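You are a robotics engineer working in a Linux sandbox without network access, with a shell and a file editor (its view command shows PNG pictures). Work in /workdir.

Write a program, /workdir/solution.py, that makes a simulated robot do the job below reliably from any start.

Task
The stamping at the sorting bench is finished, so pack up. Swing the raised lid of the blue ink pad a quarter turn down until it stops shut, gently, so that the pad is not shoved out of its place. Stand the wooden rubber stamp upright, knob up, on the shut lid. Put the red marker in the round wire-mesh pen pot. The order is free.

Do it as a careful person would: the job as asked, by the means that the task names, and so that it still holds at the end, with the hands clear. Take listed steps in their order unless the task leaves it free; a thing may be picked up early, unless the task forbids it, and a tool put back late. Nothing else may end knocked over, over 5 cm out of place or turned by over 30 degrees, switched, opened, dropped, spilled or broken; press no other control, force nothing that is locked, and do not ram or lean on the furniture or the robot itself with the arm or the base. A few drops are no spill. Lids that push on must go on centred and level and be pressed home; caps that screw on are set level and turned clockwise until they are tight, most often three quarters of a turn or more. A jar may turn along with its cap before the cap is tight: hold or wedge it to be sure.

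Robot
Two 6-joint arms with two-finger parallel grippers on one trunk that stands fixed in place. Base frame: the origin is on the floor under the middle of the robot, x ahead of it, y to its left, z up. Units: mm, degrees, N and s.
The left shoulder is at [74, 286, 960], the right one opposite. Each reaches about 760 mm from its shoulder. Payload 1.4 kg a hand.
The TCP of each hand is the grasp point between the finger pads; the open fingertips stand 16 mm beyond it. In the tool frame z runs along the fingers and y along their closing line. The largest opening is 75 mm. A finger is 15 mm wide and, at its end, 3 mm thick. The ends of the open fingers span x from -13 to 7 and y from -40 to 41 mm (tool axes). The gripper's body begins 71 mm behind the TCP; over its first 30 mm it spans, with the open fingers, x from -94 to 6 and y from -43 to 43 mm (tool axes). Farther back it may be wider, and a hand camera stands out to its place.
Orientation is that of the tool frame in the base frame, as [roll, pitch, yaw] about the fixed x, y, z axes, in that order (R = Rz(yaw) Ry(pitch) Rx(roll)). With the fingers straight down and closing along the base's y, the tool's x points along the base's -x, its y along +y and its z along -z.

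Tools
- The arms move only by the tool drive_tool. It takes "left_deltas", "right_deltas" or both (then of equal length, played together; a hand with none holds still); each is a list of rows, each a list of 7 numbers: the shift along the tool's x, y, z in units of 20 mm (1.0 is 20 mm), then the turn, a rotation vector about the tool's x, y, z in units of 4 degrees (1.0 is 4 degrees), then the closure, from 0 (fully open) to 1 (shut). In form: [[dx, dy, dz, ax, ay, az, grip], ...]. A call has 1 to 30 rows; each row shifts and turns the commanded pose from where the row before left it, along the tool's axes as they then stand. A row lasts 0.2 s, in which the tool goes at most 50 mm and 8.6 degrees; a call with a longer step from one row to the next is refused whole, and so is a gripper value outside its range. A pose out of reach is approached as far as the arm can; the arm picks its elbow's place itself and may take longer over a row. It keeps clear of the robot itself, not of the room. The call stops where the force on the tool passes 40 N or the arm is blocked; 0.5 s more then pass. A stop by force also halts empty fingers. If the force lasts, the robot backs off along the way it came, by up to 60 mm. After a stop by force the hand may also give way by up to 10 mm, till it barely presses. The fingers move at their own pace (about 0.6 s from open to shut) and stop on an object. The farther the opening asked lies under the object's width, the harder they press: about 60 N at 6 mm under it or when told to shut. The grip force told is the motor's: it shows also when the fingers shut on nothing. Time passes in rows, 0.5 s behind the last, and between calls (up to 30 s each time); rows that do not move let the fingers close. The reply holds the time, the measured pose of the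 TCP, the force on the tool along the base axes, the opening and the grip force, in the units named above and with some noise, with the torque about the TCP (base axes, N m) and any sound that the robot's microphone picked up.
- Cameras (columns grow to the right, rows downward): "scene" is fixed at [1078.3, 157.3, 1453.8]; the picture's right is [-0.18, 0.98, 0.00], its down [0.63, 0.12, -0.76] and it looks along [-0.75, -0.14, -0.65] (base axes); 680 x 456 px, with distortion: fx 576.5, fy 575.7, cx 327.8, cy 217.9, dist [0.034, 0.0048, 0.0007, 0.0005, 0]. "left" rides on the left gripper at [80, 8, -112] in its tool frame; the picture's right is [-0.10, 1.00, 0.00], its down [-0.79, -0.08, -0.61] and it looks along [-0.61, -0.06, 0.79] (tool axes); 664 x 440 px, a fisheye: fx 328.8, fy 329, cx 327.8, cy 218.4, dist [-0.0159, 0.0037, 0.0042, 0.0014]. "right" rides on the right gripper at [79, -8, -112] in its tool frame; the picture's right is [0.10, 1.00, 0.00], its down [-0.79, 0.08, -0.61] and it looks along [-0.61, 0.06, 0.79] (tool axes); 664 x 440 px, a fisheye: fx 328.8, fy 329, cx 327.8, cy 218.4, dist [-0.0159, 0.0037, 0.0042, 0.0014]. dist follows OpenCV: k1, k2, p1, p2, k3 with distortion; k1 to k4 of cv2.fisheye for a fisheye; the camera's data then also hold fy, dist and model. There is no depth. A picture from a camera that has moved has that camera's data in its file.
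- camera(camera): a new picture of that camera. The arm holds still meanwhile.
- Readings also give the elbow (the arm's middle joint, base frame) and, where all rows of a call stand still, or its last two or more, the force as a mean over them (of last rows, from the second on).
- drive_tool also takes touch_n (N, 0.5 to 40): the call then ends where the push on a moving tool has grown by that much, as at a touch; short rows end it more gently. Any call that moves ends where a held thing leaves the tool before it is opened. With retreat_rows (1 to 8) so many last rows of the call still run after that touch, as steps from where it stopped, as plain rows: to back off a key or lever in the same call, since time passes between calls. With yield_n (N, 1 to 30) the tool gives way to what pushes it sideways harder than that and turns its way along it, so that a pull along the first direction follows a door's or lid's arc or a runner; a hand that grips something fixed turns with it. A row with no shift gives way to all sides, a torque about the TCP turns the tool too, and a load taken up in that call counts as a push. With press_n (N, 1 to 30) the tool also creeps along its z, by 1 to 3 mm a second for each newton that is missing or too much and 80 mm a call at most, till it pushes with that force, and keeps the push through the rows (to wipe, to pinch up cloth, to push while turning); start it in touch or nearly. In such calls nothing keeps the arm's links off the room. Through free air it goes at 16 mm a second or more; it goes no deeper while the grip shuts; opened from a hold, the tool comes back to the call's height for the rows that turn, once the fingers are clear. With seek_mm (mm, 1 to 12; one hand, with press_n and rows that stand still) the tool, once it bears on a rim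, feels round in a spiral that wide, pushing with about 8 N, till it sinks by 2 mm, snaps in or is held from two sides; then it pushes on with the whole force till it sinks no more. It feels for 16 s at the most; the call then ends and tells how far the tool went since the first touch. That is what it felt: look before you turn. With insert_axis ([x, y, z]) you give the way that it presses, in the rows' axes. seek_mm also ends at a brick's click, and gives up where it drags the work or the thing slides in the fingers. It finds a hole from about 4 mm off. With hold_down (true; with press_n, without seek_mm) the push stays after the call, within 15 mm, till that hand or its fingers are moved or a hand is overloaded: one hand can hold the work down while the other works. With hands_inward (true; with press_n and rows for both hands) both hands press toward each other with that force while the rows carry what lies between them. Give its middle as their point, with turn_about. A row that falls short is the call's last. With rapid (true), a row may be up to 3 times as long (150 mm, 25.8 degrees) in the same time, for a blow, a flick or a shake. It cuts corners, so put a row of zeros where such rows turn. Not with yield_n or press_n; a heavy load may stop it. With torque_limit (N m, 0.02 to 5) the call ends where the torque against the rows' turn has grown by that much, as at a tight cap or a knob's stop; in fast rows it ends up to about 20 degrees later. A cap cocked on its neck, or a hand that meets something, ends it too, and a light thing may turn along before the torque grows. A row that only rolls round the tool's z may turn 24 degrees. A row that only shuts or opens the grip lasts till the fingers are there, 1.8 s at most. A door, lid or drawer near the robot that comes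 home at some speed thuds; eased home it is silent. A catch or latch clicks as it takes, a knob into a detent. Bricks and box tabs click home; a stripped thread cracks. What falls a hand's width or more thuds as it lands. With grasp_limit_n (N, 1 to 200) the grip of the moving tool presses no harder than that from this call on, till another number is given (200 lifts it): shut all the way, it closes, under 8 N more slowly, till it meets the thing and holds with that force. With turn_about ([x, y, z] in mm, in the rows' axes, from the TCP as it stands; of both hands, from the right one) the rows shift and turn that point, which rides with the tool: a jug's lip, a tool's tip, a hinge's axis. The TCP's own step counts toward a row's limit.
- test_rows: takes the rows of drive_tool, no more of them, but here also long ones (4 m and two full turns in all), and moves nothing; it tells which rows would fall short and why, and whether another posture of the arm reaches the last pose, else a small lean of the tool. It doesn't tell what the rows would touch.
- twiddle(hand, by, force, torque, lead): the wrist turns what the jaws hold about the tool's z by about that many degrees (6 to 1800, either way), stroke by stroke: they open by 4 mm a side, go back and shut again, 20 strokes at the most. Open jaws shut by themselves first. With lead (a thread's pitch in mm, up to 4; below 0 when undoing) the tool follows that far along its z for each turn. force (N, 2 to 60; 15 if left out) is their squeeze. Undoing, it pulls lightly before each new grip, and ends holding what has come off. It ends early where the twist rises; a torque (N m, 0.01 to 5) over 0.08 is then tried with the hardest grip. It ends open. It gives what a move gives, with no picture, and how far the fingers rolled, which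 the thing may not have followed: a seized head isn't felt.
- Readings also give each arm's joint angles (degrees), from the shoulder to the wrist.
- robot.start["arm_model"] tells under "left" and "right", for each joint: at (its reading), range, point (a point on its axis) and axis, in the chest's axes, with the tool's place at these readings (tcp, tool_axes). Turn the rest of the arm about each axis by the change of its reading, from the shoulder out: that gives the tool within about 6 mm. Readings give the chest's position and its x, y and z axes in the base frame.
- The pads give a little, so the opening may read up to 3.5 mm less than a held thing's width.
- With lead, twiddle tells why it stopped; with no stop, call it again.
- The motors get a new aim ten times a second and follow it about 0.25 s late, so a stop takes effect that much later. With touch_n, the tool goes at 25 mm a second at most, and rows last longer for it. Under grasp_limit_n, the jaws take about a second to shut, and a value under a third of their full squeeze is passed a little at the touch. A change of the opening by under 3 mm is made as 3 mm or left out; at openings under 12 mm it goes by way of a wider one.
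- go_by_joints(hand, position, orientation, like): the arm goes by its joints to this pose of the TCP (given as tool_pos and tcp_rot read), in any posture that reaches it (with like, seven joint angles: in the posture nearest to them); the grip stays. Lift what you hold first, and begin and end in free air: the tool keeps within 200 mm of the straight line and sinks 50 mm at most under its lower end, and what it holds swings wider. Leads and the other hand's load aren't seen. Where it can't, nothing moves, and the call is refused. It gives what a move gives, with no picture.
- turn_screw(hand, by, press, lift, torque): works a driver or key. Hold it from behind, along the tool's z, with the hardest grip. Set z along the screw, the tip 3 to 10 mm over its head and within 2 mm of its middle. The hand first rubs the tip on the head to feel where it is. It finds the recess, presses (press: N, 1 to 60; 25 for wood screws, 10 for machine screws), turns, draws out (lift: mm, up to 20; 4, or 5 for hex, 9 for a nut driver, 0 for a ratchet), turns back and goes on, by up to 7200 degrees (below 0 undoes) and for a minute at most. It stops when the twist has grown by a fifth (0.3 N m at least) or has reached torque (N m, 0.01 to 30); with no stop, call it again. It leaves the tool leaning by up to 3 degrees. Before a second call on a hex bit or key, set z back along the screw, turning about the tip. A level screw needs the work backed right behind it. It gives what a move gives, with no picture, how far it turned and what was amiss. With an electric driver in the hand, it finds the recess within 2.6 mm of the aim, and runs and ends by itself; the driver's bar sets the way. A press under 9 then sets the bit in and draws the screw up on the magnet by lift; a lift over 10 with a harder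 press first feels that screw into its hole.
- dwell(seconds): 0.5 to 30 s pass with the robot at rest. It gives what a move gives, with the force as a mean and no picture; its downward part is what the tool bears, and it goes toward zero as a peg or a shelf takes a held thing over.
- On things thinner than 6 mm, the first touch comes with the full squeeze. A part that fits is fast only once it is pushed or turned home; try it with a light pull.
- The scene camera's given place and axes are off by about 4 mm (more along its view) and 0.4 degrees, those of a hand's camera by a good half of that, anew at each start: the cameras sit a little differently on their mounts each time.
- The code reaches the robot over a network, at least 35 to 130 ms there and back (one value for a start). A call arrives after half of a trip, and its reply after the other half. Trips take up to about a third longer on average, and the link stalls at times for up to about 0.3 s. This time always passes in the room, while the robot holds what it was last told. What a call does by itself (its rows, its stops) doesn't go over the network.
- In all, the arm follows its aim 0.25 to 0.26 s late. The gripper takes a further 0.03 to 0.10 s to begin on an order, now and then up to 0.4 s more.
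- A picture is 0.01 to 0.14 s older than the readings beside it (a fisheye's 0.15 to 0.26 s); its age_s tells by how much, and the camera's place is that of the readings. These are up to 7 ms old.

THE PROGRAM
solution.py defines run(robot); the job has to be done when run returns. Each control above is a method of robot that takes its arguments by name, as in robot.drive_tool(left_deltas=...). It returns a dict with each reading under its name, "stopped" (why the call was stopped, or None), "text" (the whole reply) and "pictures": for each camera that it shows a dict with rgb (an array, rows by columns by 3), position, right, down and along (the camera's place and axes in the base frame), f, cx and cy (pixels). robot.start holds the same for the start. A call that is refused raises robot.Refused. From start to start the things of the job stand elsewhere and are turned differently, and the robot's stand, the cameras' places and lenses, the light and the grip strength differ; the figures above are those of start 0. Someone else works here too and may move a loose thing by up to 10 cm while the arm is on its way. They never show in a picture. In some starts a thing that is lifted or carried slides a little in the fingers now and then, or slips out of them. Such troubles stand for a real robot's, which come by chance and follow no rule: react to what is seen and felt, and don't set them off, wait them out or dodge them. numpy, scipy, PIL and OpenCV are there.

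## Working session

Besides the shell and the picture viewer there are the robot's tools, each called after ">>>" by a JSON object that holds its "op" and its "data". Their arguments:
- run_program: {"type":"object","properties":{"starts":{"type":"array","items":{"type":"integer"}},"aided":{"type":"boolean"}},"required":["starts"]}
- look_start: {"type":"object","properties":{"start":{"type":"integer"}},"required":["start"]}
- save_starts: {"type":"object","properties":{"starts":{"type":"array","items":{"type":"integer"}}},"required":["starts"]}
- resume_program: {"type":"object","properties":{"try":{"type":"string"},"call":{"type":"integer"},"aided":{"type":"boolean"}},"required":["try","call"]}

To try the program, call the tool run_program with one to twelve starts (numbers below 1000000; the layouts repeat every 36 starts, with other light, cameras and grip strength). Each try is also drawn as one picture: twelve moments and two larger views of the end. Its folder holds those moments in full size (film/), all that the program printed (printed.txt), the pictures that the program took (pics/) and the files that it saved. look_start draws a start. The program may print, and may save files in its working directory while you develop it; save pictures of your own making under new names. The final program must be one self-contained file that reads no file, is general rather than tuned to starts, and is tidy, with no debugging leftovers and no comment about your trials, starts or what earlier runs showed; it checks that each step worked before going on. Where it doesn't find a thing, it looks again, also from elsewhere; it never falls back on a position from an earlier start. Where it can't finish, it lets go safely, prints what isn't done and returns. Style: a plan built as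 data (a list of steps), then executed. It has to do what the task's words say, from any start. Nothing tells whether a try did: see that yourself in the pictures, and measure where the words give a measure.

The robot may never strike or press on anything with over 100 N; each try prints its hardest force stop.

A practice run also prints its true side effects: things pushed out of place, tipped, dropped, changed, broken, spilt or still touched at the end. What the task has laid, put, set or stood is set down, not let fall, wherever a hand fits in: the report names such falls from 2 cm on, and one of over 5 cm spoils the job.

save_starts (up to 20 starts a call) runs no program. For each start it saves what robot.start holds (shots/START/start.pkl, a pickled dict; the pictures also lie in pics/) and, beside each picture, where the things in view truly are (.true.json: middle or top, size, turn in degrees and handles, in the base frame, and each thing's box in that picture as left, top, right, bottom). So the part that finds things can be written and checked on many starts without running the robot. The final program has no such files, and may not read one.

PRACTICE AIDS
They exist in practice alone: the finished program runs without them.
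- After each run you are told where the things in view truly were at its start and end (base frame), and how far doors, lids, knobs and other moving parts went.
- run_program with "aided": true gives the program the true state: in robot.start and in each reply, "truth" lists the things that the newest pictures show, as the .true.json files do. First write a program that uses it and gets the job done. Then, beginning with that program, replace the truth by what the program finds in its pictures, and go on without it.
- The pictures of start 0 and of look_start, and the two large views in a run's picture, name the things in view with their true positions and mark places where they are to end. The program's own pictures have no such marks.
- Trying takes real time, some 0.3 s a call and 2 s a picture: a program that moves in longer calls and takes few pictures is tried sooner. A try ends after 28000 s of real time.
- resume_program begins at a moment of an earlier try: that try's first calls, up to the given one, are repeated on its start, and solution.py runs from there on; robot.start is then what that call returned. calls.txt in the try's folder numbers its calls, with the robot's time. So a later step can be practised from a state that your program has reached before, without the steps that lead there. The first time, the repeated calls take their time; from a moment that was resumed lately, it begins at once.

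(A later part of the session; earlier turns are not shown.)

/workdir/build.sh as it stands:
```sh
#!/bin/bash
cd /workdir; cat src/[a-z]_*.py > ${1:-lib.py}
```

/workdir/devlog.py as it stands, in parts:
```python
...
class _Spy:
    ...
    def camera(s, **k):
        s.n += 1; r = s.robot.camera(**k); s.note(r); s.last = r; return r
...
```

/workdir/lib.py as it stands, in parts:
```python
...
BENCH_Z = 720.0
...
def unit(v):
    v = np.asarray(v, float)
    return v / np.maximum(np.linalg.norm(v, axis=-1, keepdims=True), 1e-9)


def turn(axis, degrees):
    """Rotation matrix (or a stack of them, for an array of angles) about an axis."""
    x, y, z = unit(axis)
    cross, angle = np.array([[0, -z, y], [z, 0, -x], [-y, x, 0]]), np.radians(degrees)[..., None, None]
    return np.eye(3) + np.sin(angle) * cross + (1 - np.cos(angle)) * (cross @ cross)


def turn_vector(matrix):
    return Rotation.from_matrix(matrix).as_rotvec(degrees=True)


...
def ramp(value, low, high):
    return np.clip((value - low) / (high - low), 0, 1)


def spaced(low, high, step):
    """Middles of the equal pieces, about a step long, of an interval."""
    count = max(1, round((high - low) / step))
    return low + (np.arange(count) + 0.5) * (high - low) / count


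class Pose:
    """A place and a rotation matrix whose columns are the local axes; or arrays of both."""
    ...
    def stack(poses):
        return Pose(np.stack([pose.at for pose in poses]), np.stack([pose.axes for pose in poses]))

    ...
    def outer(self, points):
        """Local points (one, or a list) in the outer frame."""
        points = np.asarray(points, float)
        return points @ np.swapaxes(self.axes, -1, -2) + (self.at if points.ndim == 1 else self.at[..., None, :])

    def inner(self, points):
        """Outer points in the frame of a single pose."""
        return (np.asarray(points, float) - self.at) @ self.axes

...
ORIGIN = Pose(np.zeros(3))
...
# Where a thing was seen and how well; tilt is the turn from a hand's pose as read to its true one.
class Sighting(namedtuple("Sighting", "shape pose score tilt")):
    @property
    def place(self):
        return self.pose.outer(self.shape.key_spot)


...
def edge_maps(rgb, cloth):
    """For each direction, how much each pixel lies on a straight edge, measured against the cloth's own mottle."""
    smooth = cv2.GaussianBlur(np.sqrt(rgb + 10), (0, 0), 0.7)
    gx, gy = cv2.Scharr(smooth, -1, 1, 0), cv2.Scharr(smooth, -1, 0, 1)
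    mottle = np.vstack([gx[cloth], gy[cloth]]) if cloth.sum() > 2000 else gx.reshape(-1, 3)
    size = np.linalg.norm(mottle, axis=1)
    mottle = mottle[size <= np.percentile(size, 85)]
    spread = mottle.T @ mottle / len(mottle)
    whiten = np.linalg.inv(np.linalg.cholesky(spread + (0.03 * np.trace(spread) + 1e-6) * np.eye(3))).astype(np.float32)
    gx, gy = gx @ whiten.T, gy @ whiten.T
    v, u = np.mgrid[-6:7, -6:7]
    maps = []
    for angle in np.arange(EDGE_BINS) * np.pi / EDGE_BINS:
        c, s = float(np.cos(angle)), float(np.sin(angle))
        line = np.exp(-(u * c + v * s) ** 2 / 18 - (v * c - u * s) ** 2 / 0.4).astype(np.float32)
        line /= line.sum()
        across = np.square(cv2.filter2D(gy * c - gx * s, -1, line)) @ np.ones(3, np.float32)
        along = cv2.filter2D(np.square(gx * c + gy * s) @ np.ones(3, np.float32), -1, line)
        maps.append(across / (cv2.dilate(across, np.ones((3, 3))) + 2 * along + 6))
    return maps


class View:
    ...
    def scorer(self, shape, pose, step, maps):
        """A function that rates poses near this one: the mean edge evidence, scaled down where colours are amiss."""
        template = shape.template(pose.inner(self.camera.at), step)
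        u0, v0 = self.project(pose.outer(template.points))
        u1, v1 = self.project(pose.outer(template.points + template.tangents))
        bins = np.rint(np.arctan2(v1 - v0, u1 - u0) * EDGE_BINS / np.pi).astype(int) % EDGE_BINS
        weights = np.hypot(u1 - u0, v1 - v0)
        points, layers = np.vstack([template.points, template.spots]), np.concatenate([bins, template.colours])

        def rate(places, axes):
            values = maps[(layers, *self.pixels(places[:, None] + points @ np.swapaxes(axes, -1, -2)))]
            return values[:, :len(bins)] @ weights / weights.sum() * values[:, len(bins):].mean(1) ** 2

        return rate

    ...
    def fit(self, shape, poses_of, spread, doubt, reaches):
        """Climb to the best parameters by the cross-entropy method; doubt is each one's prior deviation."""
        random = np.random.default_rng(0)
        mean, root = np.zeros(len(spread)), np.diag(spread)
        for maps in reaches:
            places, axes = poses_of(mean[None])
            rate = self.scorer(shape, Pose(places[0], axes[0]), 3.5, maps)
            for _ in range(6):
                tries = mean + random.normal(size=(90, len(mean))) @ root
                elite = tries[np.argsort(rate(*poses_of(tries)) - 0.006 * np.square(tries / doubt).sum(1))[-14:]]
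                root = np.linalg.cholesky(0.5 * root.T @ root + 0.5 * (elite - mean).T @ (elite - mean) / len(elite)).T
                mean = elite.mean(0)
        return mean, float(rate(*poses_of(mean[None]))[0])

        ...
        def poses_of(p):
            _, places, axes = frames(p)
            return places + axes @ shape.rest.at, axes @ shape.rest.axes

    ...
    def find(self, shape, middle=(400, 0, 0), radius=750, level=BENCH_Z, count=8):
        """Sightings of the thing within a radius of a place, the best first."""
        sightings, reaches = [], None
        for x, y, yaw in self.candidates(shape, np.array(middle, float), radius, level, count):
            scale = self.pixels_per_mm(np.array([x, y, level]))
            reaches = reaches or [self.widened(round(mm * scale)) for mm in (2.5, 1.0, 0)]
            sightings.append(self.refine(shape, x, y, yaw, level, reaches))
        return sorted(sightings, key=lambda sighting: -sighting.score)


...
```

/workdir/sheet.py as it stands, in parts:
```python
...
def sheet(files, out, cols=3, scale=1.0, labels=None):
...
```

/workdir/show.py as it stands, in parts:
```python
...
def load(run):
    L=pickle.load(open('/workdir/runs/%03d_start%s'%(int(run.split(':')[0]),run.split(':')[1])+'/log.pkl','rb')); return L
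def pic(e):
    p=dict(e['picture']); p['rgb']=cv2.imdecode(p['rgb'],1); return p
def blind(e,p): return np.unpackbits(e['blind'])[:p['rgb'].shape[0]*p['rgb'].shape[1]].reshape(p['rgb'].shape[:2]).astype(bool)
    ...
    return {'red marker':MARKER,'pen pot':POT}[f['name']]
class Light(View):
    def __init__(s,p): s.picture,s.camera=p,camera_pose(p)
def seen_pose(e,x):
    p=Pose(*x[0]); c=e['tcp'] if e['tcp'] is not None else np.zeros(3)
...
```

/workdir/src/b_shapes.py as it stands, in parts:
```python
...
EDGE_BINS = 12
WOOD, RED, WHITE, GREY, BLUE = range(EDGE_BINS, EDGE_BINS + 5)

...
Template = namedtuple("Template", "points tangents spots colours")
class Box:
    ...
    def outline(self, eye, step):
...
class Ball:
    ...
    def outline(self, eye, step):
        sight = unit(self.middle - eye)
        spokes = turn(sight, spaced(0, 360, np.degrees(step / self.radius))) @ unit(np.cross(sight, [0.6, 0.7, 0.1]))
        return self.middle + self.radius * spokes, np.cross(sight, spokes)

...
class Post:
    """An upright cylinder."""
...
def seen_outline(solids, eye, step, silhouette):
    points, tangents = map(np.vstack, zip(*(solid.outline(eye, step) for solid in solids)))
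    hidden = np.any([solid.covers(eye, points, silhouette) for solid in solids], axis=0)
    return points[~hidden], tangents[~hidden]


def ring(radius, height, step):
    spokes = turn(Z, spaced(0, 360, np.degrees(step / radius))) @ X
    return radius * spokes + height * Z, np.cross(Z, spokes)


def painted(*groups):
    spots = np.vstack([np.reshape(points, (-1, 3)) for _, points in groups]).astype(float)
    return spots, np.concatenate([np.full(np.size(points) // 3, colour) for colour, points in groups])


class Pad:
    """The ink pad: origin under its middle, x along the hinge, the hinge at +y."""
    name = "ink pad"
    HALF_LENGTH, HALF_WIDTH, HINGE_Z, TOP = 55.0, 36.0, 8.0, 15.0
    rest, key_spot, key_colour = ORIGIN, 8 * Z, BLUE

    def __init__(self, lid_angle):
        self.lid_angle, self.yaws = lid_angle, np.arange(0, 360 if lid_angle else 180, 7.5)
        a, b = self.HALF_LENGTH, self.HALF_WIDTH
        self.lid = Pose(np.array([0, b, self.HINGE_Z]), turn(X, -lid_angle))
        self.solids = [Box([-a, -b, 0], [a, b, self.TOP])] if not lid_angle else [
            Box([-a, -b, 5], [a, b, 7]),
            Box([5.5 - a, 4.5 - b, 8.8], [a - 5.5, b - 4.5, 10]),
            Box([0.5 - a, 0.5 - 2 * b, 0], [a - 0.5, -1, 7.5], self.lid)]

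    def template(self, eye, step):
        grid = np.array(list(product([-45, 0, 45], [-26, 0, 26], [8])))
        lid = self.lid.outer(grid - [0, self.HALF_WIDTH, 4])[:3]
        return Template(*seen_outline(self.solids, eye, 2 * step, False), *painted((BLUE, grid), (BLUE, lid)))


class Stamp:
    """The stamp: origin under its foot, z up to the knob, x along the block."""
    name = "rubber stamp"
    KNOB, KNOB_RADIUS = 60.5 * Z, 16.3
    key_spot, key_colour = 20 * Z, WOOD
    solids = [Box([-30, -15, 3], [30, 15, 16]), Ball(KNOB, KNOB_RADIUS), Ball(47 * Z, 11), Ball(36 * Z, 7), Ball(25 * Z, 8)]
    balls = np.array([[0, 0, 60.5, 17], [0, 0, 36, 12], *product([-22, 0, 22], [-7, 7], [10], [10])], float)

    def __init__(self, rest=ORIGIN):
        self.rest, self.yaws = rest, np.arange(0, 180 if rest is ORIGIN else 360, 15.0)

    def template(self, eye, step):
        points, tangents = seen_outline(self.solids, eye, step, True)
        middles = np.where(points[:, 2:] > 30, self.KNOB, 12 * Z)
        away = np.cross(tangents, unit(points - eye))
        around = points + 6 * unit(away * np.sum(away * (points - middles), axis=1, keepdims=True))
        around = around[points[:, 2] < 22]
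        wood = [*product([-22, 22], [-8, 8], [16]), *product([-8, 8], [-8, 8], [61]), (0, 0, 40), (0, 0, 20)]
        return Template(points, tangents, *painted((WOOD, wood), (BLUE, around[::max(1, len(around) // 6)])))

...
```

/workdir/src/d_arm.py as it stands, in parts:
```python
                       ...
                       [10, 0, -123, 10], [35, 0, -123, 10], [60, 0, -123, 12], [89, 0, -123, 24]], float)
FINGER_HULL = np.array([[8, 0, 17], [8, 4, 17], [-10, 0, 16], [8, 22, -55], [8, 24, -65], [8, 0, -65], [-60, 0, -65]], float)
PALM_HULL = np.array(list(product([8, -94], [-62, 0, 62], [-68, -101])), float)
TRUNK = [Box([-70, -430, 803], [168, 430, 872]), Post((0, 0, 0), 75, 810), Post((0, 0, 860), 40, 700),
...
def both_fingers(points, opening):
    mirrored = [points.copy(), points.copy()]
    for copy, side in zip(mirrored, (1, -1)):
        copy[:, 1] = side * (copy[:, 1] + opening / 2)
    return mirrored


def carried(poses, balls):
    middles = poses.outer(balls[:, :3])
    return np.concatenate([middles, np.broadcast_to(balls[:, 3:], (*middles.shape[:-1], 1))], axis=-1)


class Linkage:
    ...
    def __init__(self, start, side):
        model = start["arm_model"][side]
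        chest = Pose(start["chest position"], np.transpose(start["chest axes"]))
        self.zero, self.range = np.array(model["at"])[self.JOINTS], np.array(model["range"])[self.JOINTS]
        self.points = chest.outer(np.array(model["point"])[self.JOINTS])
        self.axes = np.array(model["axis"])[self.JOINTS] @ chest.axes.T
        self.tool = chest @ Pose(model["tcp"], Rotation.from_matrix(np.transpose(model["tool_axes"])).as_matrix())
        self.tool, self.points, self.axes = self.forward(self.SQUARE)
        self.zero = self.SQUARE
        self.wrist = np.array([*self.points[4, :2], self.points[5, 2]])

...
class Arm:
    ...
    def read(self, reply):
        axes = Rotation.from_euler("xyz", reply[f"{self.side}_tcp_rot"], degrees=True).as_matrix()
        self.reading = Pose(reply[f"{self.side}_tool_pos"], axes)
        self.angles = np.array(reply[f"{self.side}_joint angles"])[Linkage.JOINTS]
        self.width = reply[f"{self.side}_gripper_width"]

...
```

View /workdir/v/s.png

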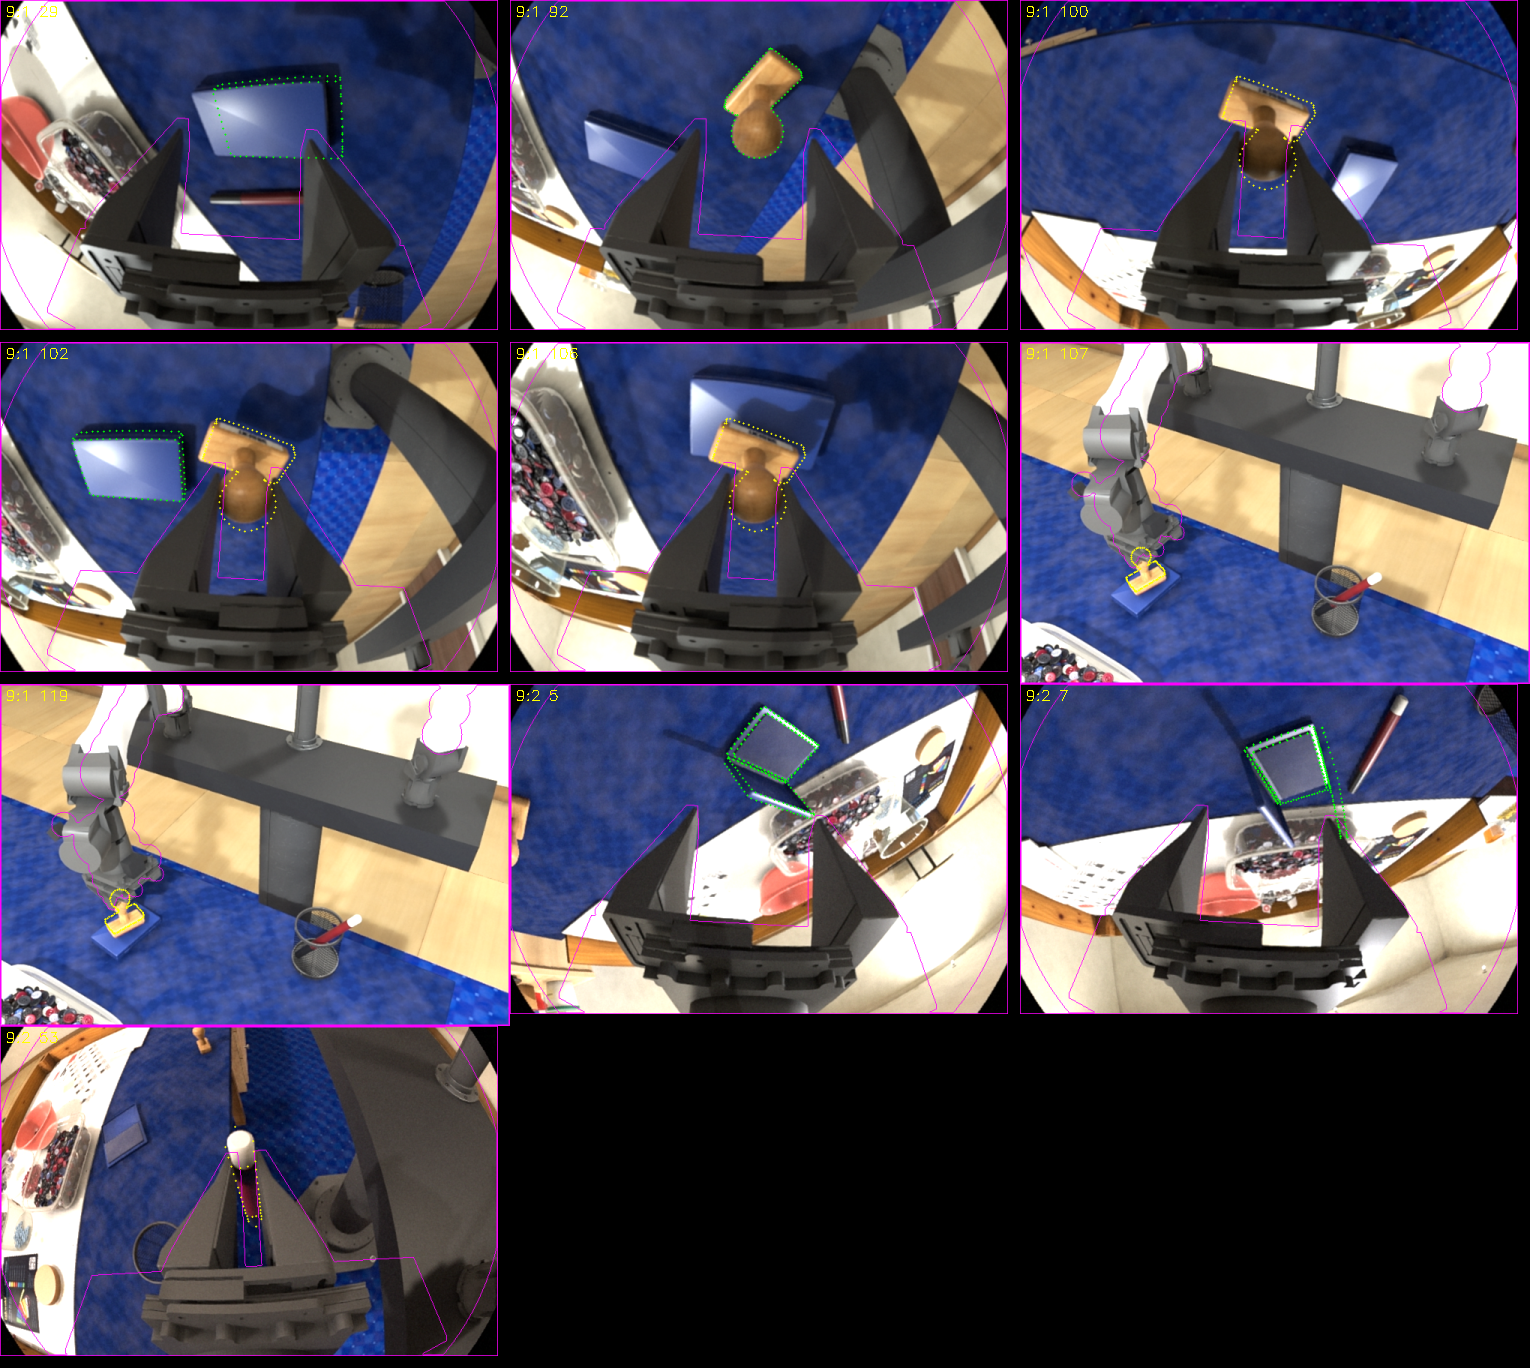

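```bash
cd /workdir && cp -r src src_v1 && cat > src/b_shapes.py.new <<'E'
E
rm src/b_shapes.py.new; python - <<'E'
p='/workdir/src/b_shapes.py'; s=open(p).read()
s=s.replace("WOOD, RED, WHITE, GREY, BLUE = range(EDGE_BINS, EDGE_BINS + 5)","WOOD, RED, WHITE, GREY, TIN, CLOTH = range(EDGE_BINS, EDGE_BINS + 6)")
a=s.index("class Pad:")
s=s[:a]+'''class Pad:
    """The ink pad: origin under its middle, x along the hinge, the hinge at +y."""
    name = "ink pad"
    HALF_LENGTH, HALF_WIDTH, HINGE_Z, TOP = 55.0, 36.0, 8.0, 15.0
    rest, key_spot, key_colour, span = ORIGIN, 8 * Z, TIN, 66.0

    def __init__(self, lid_angle):
        self.lid_angle, self.yaws = lid_angle, np.arange(0, 360 if lid_angle else 180, 7.5)
        a, b = self.HALF_LENGTH, self.HALF_WIDTH
        self.lid = Pose(np.array([0, b, self.HINGE_Z]), turn(X, -lid_angle))
        self.solids = [Box([-a, -b, 0], [a, b, self.TOP])] if not lid_angle else [
            Box([-a, -b, 5], [a, b, 7]),
            Box([5.5 - a, 4.5 - b, 8.8], [a - 5.5, b - 4.5, 10]),
            Box([0.5 - a, 0.5 - 2 * b, 0], [a - 0.5, -1, 7.5], self.lid)]

    def template(self, eye, step):
        face = np.array(list(product([-38, 0, 38], [-20, 20], [10])))
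        lid = self.lid.outer(face - [0, self.HALF_WIDTH, 6])
        around = [*product([-35, 35], [-50, 50], [0]), (-69, 0, 0), (69, 0, 0)]
        return Template(*seen_outline(self.solids, eye, 2 * step, False), *painted((TIN, face), (TIN, lid), (CLOTH, around)))


class Stamp:
    """The stamp: origin under its foot, z up to the knob, x along the block."""
    name = "rubber stamp"
    KNOB, KNOB_RADIUS = 60.5 * Z, 16.3
    key_spot, key_colour, span = 20 * Z, WOOD, 45.0
    solids = [Box([-30, -15, 3], [30, 15, 16]), Ball(KNOB, KNOB_RADIUS), Ball(47 * Z, 11), Ball(36 * Z, 7), Ball(25 * Z, 8)]
    balls = np.array([[0, 0, 60.5, 17], [0, 0, 36, 12], *product([-22, 0, 22], [-7, 7], [10], [10])], float)

    def __init__(self, rest):
        self.rest, self.upright = rest, rest.axes[2, 2] > 0.99
        self.yaws = np.arange(0, 180 if self.upright else 360, 15.0)

    def template(self, eye, step):
        points, tangents = seen_outline(self.solids, eye, step, True)
        middles = np.where(points[:, 2:] > 30, self.KNOB, 12 * Z)
        away = np.cross(tangents, unit(points - eye))
        around = points + 6 * unit(away * np.sum(away * (points - middles), axis=1, keepdims=True))
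        around = around[points[:, 2] < 22]
        wood = [*product([-22, 22], [-8, 8], [16]), *product([-8, 8], [-8, 8], [61]), (0, 0, 40), (0, 0, 20)]
        return Template(points, tangents, *painted((WOOD, wood), (CLOTH, around[::max(1, len(around) // 6)])))


class Marker:
    """The marker: origin at the white end, z along it to the cap's end."""
    name = "red marker"
    LENGTH, RADIUS, BARREL = 164.5, 7.0, (20.0, 118.5)
    rest = Pose(np.array([-LENGTH / 2, 0, RADIUS]), turn(Y, 90))
    key_spot, key_colour, span, yaws = LENGTH / 2 * Z, RED, LENGTH / 2, np.arange(0, 360, 5.0)
    solids = [Post((0, 0, 0), RADIUS + 1, LENGTH)]
    balls = np.array([[0, 0, z, 8] for z in np.linspace(7, LENGTH - 7, 12)])

    def template(self, eye, step):
        side = unit(np.cross(Z, eye))
        front = np.cross(side, Z) * self.RADIUS

        def along(low, high, offsets, gap):
            return np.array([z * Z + offset * side for z in spaced(low, high, gap) for offset in offsets])

        sides = along(2, self.LENGTH - 2, (-self.RADIUS, self.RADIUS), 3 * step)
        bands = [z * Z + front + offset * side for z in self.BARREL for offset in (-2, 2)]
        ends = [z * Z + front * np.sign((eye[2] - z) * (1 if z else -1)) * -0.8 for z in (0, self.LENGTH)]
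        tangents = [Z] * len(sides) + [side] * (len(bands) + len(ends))
        return Template(np.vstack([sides, bands, ends]), np.array(tangents), *painted(
            (WHITE, along(2, 14, (-2, 2), 6) + front), (RED, along(*self.BARREL, (-4, 4), 17) + 0.8 * front),
            (GREY, along(122, self.LENGTH, (-3, 3), 14) + 0.9 * front), (CLOTH, along(0, self.LENGTH, (-14, 14), 55))))


class Pot:
    """The pen pot: origin under its middle."""
    name = "pen pot"
    RADIUS, HEIGHT = 40.0, 98.0
    rest, key_spot, key_colour, span, yaws = ORIGIN, 2 * Z, GREY, RADIUS, np.zeros(1)

    def __init__(self, *contents):
        self.solids = [Post((0, 0, 0), self.RADIUS + 1, self.HEIGHT), *contents]

    def template(self, eye, step):
        rim, rim_tangents = ring(self.RADIUS - 1.5, self.HEIGHT - 2, 2 * step)
        across = 2.4 * unit(np.cross(rim_tangents, rim - eye))
        foot, foot_tangents = ring(self.RADIUS, 1.5, step)
        foot[foot @ eye < self.RADIUS ** 2, 2] = 8
        return Template(np.vstack([rim + across, rim - across, foot]), np.vstack([rim_tangents, rim_tangents, foot_tangents]),
                        *painted((GREY, rim[::max(1, len(rim) // 10)]), (GREY, ring(30, 2, 20)[0]), (CLOTH, ring(52, 0, 32)[0])))


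OPEN_PAD, SHUT_PAD, MARKER = Pad(85.0), Pad(0.0), Marker()
POT, FULL_POT = Pot(), Pot(Post(Pot.HEIGHT * Z, 68, 70))
STAMP, STAMP_ON_LID = Stamp(ORIGIN), Stamp(Pose(Pad.TOP * Z))
STAMP_ON_SIDE, STAMP_ON_END = Stamp(Pose([0, 20, 16], turn(X, 90))), Stamp(Pose([-20, 0, 35], turn(Y, 108.5)))
'''
open(p,'w').write(s)
E
cat > src/c_view.py <<'E'


# ---------------------------------------------------------------- finding things in a picture

class Sighting(namedtuple("Sighting", "shape pose score tilt sag")):
    """Where a thing was seen and how well, and how much the hand that saw it was tilted and too low."""

    @property
    def place(self):
        return self.pose.outer(self.shape.key_spot)

    def offset(self, other):
        """How far apart two sightings are; a turn counts as far as it moves the thing's ends."""
        yaw, period = turn_vector(self.pose.axes @ other.pose.axes.T)[2], 360 if self.shape.yaws[-1] > 180 else 180
        turned = abs((yaw + period / 2) % period - period / 2) * (len(self.shape.yaws) > 1)
        return np.linalg.norm(self.place - other.place) + np.radians(turned) * self.shape.span


def camera_pose(picture):
    axes = np.column_stack([picture["right"], picture["down"], picture["along"]])
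    return Pose(picture["position"], Rotation.from_matrix(axes).as_matrix())


def colour_maps(rgb):
    r, g, b = cv2.split(cv2.GaussianBlur(rgb, (0, 0), 0.8))
    warm, light = (r - b) / (r + b + 10), (r + g + b) / 3
    redness = (r - g) / (r + g + 10)
    return [ramp(warm, 0.05, 0.15) * ramp(redness, -0.03, 0.01) * ramp(redness, 0.36, 0.26) * ramp(g - b, 0, 6),
            ramp(redness, 0.08, 0.2) * ramp(warm, 0.03, 0.14) * ramp((g - b) / (r + 10), 0.2, 0.1),
            ramp(light, 60, 110) * ramp(abs(warm), 0.25, 0.15),
            ramp(abs(warm), 0.26, 0.14) * ramp(light, 150, 115) * ramp(redness, 0.2, 0.1),
            ramp(-warm, -0.1, 0.03),
            ramp(-warm, 0.04, 0.14)]


def edge_maps(rgb, cloth):
    """For each direction, how much each pixel lies on a straight edge, measured against the cloth's own mottle."""
    smooth = cv2.GaussianBlur(np.sqrt(rgb + 10), (0, 0), 0.7)
    gx, gy = cv2.Scharr(smooth, -1, 1, 0), cv2.Scharr(smooth, -1, 0, 1)
    mottle = np.vstack([gx[cloth], gy[cloth]]) if cloth.sum() > 2000 else gx.reshape(-1, 3)
    size = np.linalg.norm(mottle, axis=1)
    mottle = mottle[size <= np.percentile(size, 85)]
    spread = mottle.T @ mottle / len(mottle)
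    whiten = np.linalg.inv(np.linalg.cholesky(spread + (0.03 * np.trace(spread) + 1e-6) * np.eye(3))).astype(np.float32)
    gx, gy = gx @ whiten.T, gy @ whiten.T
    v, u = np.mgrid[-6:7, -6:7]
    maps = []
    for angle in np.arange(EDGE_BINS) * np.pi / EDGE_BINS:
        c, s = float(np.cos(angle)), float(np.sin(angle))
        line = np.exp(-(u * c + v * s) ** 2 / 18 - (v * c - u * s) ** 2 / 0.4).astype(np.float32)
        line /= line.sum()
        across = np.square(cv2.filter2D(gy * c - gx * s, -1, line)) @ np.ones(3, np.float32)
        along = cv2.filter2D(np.square(gx * c + gy * s) @ np.ones(3, np.float32), -1, line)
        maps.append(across / (cv2.dilate(across, np.ones((3, 3))) + 2 * along + 6))
    return maps


class Lens:
    """A camera at a pose, and the parts of its picture in which it can't see the bench."""

    def __init__(self, picture, camera):
        self.picture, self.camera = picture, camera
        self.blind = np.ones(picture["rgb"].shape[:2], bool)
        self.blind[2:-2, 2:-2] = False
        if picture["model"] == "fisheye":
            v, u = np.indices(self.blind.shape)
            self.blind |= np.hypot(u - picture["cx"], v - picture["cy"]) > 1.04 * picture["f"]

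    def project(self, points):
        p = self.picture
        x, y, z = np.moveaxis(self.camera.inner(points).astype(np.float32), -1, 0)
        k = [float(value) for value in p["dist"]]
        if p["model"] == "fisheye":
            radius = np.sqrt(x * x + y * y) + 1e-6
            angle = np.arctan2(radius, z)
            s = angle * angle
            scale = angle * (1 + s * (k[0] + s * (k[1] + s * (k[2] + s * k[3])))) / radius
            x, y = x * scale, y * scale
        else:
            z = np.maximum(z, 1)
            x, y = np.clip(x / z, -2, 2), np.clip(y / z, -2, 2)
            s = x * x + y * y
            scale = 1 + s * (k[0] + s * (k[1] + s * k[4]))
            x, y = (x * scale + 2 * k[2] * x * y + k[3] * (s + 2 * x * x),
                    y * scale + 2 * k[3] * x * y + k[2] * (s + 2 * y * y))
        return p["cx"] + p["f"] * x, p["cy"] + p["fy"] * y

    def pixels(self, points):
        u, v = self.project(points)
        height, width = self.blind.shape
        return np.clip(v + 0.5, 0, height - 1).astype(int), np.clip(u + 0.5, 0, width - 1).astype(int)

    def pixels_per_mm(self, point):
        return self.picture["f"] / np.linalg.norm(point - self.camera.at)

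    def sees(self, points):
        return ~self.blind[self.pixels(points)]

    def hull_mask(self, points):
        corners = cv2.convexHull(np.column_stack(self.project(points)).astype(np.int32))
        return cv2.fillConvexPoly(np.zeros(self.blind.shape, np.uint8), corners, 1) > 0

    def hide_hulls(self, hulls):
        for points in hulls:
            self.blind |= self.hull_mask(points)

    def hide_balls(self, balls):
        mask = np.zeros(self.blind.shape, np.uint8)
        for ball, u, v in zip(balls, *self.project(balls[:, :3])):
            if self.camera.inner(ball[:3])[2] > ball[3]:
                cv2.circle(mask, (int(u), int(v)), int(ball[3] * self.pixels_per_mm(ball[:3])), 1, -1)
        self.blind |= mask > 0


class View(Lens):
    """A picture with the evidence for edges and colours in it; tcp is where the hand is that took it."""
    UNSEEN = np.array([0.2] * EDGE_BINS + [0.8] * 6)

    def __init__(self, picture, camera, tcp=None):
        super().__init__(picture, camera)
        self.tcp = tcp
        rgb = np.asarray(picture["rgb"], np.float32)
        colours = colour_maps(rgb)
        self.maps = np.stack(edge_maps(rgb, colours[-1] > 0.9) + colours)

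    def evidence(self, reach):
        """The maps with each edge spread over so many pixels to either side, and neutral where the camera is blind."""
        maps, reach = self.maps.copy(), round(reach)
        maps[:, self.blind] = self.UNSEEN[:, None]
        for edges in maps[:EDGE_BINS * (reach > 0)]:
            disc = cv2.getStructuringElement(cv2.MORPH_ELLIPSE, (2 * reach + 1,) * 2)
            edges[:] = cv2.GaussianBlur(cv2.dilate(edges, disc), (0, 0), reach / 2)
        return maps

    def share_seen(self, thing):
        return self.sees(thing.pose.outer(thing.shape.template(thing.pose.inner(self.camera.at), 6).points)).mean()

    def area(self, colour, outline):
        """About how many square millimetres of a colour show within an outline."""
        return self.maps[colour][self.hull_mask(outline) & ~self.blind].sum() / self.pixels_per_mm(outline.mean(0)) ** 2

    def scorer(self, shape, pose, step, maps):
        """A function that rates poses near this one: the mean edge evidence, scaled down where colours are amiss."""
        template = shape.template(pose.inner(self.camera.at), step)
        u0, v0 = self.project(pose.outer(template.points))
        u1, v1 = self.project(pose.outer(template.points + template.tangents))
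        bins = np.rint(np.arctan2(v1 - v0, u1 - u0) * EDGE_BINS / np.pi).astype(int) % EDGE_BINS
        weights = np.hypot(u1 - u0, v1 - v0)
        points, layers = np.vstack([template.points, template.spots]), np.concatenate([bins, template.colours])

        def rate(poses):
            values = maps[(layers, *self.pixels(poses.outer(points)))]
            return values[:, :len(bins)] @ weights / weights.sum() * values[:, len(bins):].mean(1) ** 2

        return rate

    def candidates(self, shape, middle, radius, count):
        """The best few distinct (x, y, yaw) on a coarse grid, for the thing at rest."""
        line = np.arange(-radius, radius + 1, 5.0)
        spots = np.stack(np.meshgrid(middle[0] + line, middle[1] + line, [BENCH_Z]), -1).reshape(-1, 3)
        key = self.pixels(spots + shape.rest.outer(shape.key_spot))
        coloured = cv2.dilate(self.maps[shape.key_colour] * ~self.blind, np.ones((5, 5)))[key] > 0.5
        distances = np.hypot(*(spots - middle)[:, :2].T)
        spots = spots[(coloured | (distances < 20)) & (distances <= radius) & within_reach(spots)]
        if not len(spots):
            return []
        scale = self.pixels_per_mm(np.median(spots, axis=0))
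        maps = self.evidence(3 * scale)
        tiles = np.floor(spots[:, :2] * scale / (0.25 * self.picture["f"])) @ [1, 1000]
        scores = np.zeros((len(spots), len(shape.yaws)))
        for tile, (i, yaw) in product(np.unique(tiles), enumerate(shape.yaws)):
            poses = Pose(spots[tiles == tile], turn(Z, yaw)) @ shape.rest
            scores[tiles == tile, i] = self.scorer(shape, Pose(poses.at.mean(0), poses.axes[0]), 12, maps)(poses)
        best = []
        while len(best) < count and scores.max() > 0.05:
            i, j = np.unravel_index(scores.argmax(), scores.shape)
            best.append((*spots[i, :2], shape.yaws[j]))
            alike = np.cos(np.radians(shape.yaws - shape.yaws[j])) > 0.9
            scores[np.ix_(np.linalg.norm(spots - spots[i], axis=1) < 11, alike)] = 0
        return best

    def fit(self, shape, poses_of, spread, doubt, reaches):
        """Climb to the best parameters by the cross-entropy method; doubt is each one's prior deviation."""
        random = np.random.default_rng(0)
        mean, root = np.zeros(len(spread)), np.diag(spread)
        for maps in reaches:
            rate = self.scorer(shape, poses_of(mean[None])[0], 3.5, maps)
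            for _ in range(6):
                tries = mean + random.normal(size=(90, len(mean))) @ root
                elite = tries[np.argsort(rate(poses_of(tries)) - 0.006 * np.square(tries / doubt).sum(1))[-14:]]
                root = np.linalg.cholesky(0.5 * root.T @ root + 0.5 * (elite - mean).T @ (elite - mean) / len(elite)).T
                mean = elite.mean(0)
        return mean, float(rate(poses_of(mean[None]))[0])

    def refine(self, shape, x, y, yaw, reaches):
        """Fit the thing at rest. A hand's camera is not quite where it is read, so its tilt and height are fitted too."""
        eye, pivot = self.camera.at, shape.rest.outer(shape.key_spot)[2] * Z
        tcp, loose = (eye, 0.05) if self.tcp is None else (self.tcp, 1.0)

        def frames(p):
            tilt = Rotation.from_rotvec(p[:, 3:5] @ [X, Y], degrees=True).as_matrix()
            up, sight = tilt[:, :, 2], np.array([x, y, BENCH_Z]) + pivot + p[:, :2] @ [X, Y] - eye
            depth = (up @ (tcp - eye) - (tcp[2] - BENCH_Z - pivot[2] - p[:, 5])) / np.sum(up * sight, axis=1)
            return tilt, Pose(eye + depth[:, None] * sight - tilt @ pivot, tilt @ turn(Z, yaw + p[:, 2])) @ shape.rest

        best, score = self.fit(shape, lambda p: frames(p)[1], [3, 3, 4, 2 * loose, 2 * loose, 3 * loose],
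                               [99, 99, 99, 3 * loose, 3 * loose, 5 * loose], reaches)
        tilt, pose = (item[0] for item in frames(best[None]))
        return Sighting(shape, Pose(tcp + (pose.at - tcp) @ tilt - best[5] * Z, tilt.T @ pose.axes), score, tilt.T, best[5])

    def find(self, shape, middle=(400, 0, 0), radius=750, count=8):
        """Sightings of the thing within a radius of a place, the best first."""
        candidates = self.candidates(shape, np.array(middle, float), radius, count)
        if not candidates:
            return []
        scale = self.pixels_per_mm(np.array([*candidates[0][:2], BENCH_Z]))
        reaches = [self.evidence(mm * scale) for mm in (2.5, 1.0, 0)]
        return sorted((self.refine(shape, *candidate, reaches) for candidate in candidates), key=lambda found: -found.score)

    def find_held(self, shape, hand, held):
        """The pose in the hand of a thing that may have slid or swung between the fingers, and how well it fits."""
        reaches = [self.evidence(reach) for reach in (9, 3, 0)]
        for maps in reaches:
            maps[CLOTH] = 1

        def slid(p):
            return Pose(p[:, :3], Rotation.from_rotvec(p[:, 3:], degrees=True).as_matrix()) @ held

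        fits = [self.fit(shape, lambda p: hand @ slid(p), np.array([3, 2, 2, 1, 3, 2]) * boldness, [9, 5, 5, 4, 12, 6], reaches)
                for boldness in (1, 2, 4)]
        best, score = max(fits, key=lambda fit: fit[1])
        return slid(best[None])[0], score


def within_reach(points):
    sideways = abs(points[..., 1]) - 300
    return (np.hypot(points[..., 0] - 60, sideways) < 760) & (points[..., 0] > -50)
E
./build.sh; cat > t_fing.py <<'E'
from show import *
# mean finger silhouettes vs hulls
out=[]
for run,n in [('9:1',29),('9:2',53),('9:1',102),('9:3',38)]:
    e=[e for e in load(run)['views'] if e['n']==n][0]; p=pic(e); a=e['arms'][e['cam']]; R=Pose(*a['reading'])
    l=Lens(p,camera_pose(p)); l.hide_hulls(R.outer(h) for h in hand_hulls(a['width']))
    im=np.clip(p['rgb'][:,:,::-1]*1.6,0,255).astype(np.uint8).copy()
    cs,_=cv2.findContours(l.blind.astype(np.uint8),cv2.RETR_LIST,cv2.CHAIN_APPROX_NONE); cv2.drawContours(im,cs,-1,(255,0,255),1); out.append(im[130:])
sheet(out,'v/s.png',cols=2)
E
python - <<'E'
p='/workdir/src/d_arm.py'; s=open(p).read()
s=s.replace("""FINGER_HULL = np.array([[8, 0, 17], [8, 4, 17], [-10, 0, 16], [8, 22, -55], [8, 24, -65], [8, 0, -65], [-60, 0, -65]], float)
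PALM_HULL = np.array(list(product([8, -94], [-62, 0, 62], [-68, -101])), float)""",
"""FINGER_HULL = np.array([[9, -1, 18], [9, 5, 18], [-10, -1, 16], [8, 23, -55], [8, 25, -65], [8, -1, -65], [-60, -1, -65]], float)
PALM_HULL = np.array(list(product([2, -94], [-46, 0, 46], [-69, -101])), float)""")
s=s.replace('''def carried(poses''','''def hand_hulls(opening):
    return [*both_fingers(FINGER_HULL, opening), PALM_HULL]


def carried(poses''')
open(p,'w').write(s)
p='/workdir/show.py'; s=open(p).read()
s=s.replace("""class Light(View):
    def __init__(s,p): s.picture,s.camera=p,camera_pose(p)
""","""def Light(p): return Lens(p,camera_pose(p))
""")
open(p,'w').write(s)
E
./build.sh; python t_fing.py
```

```text
(no output)
```

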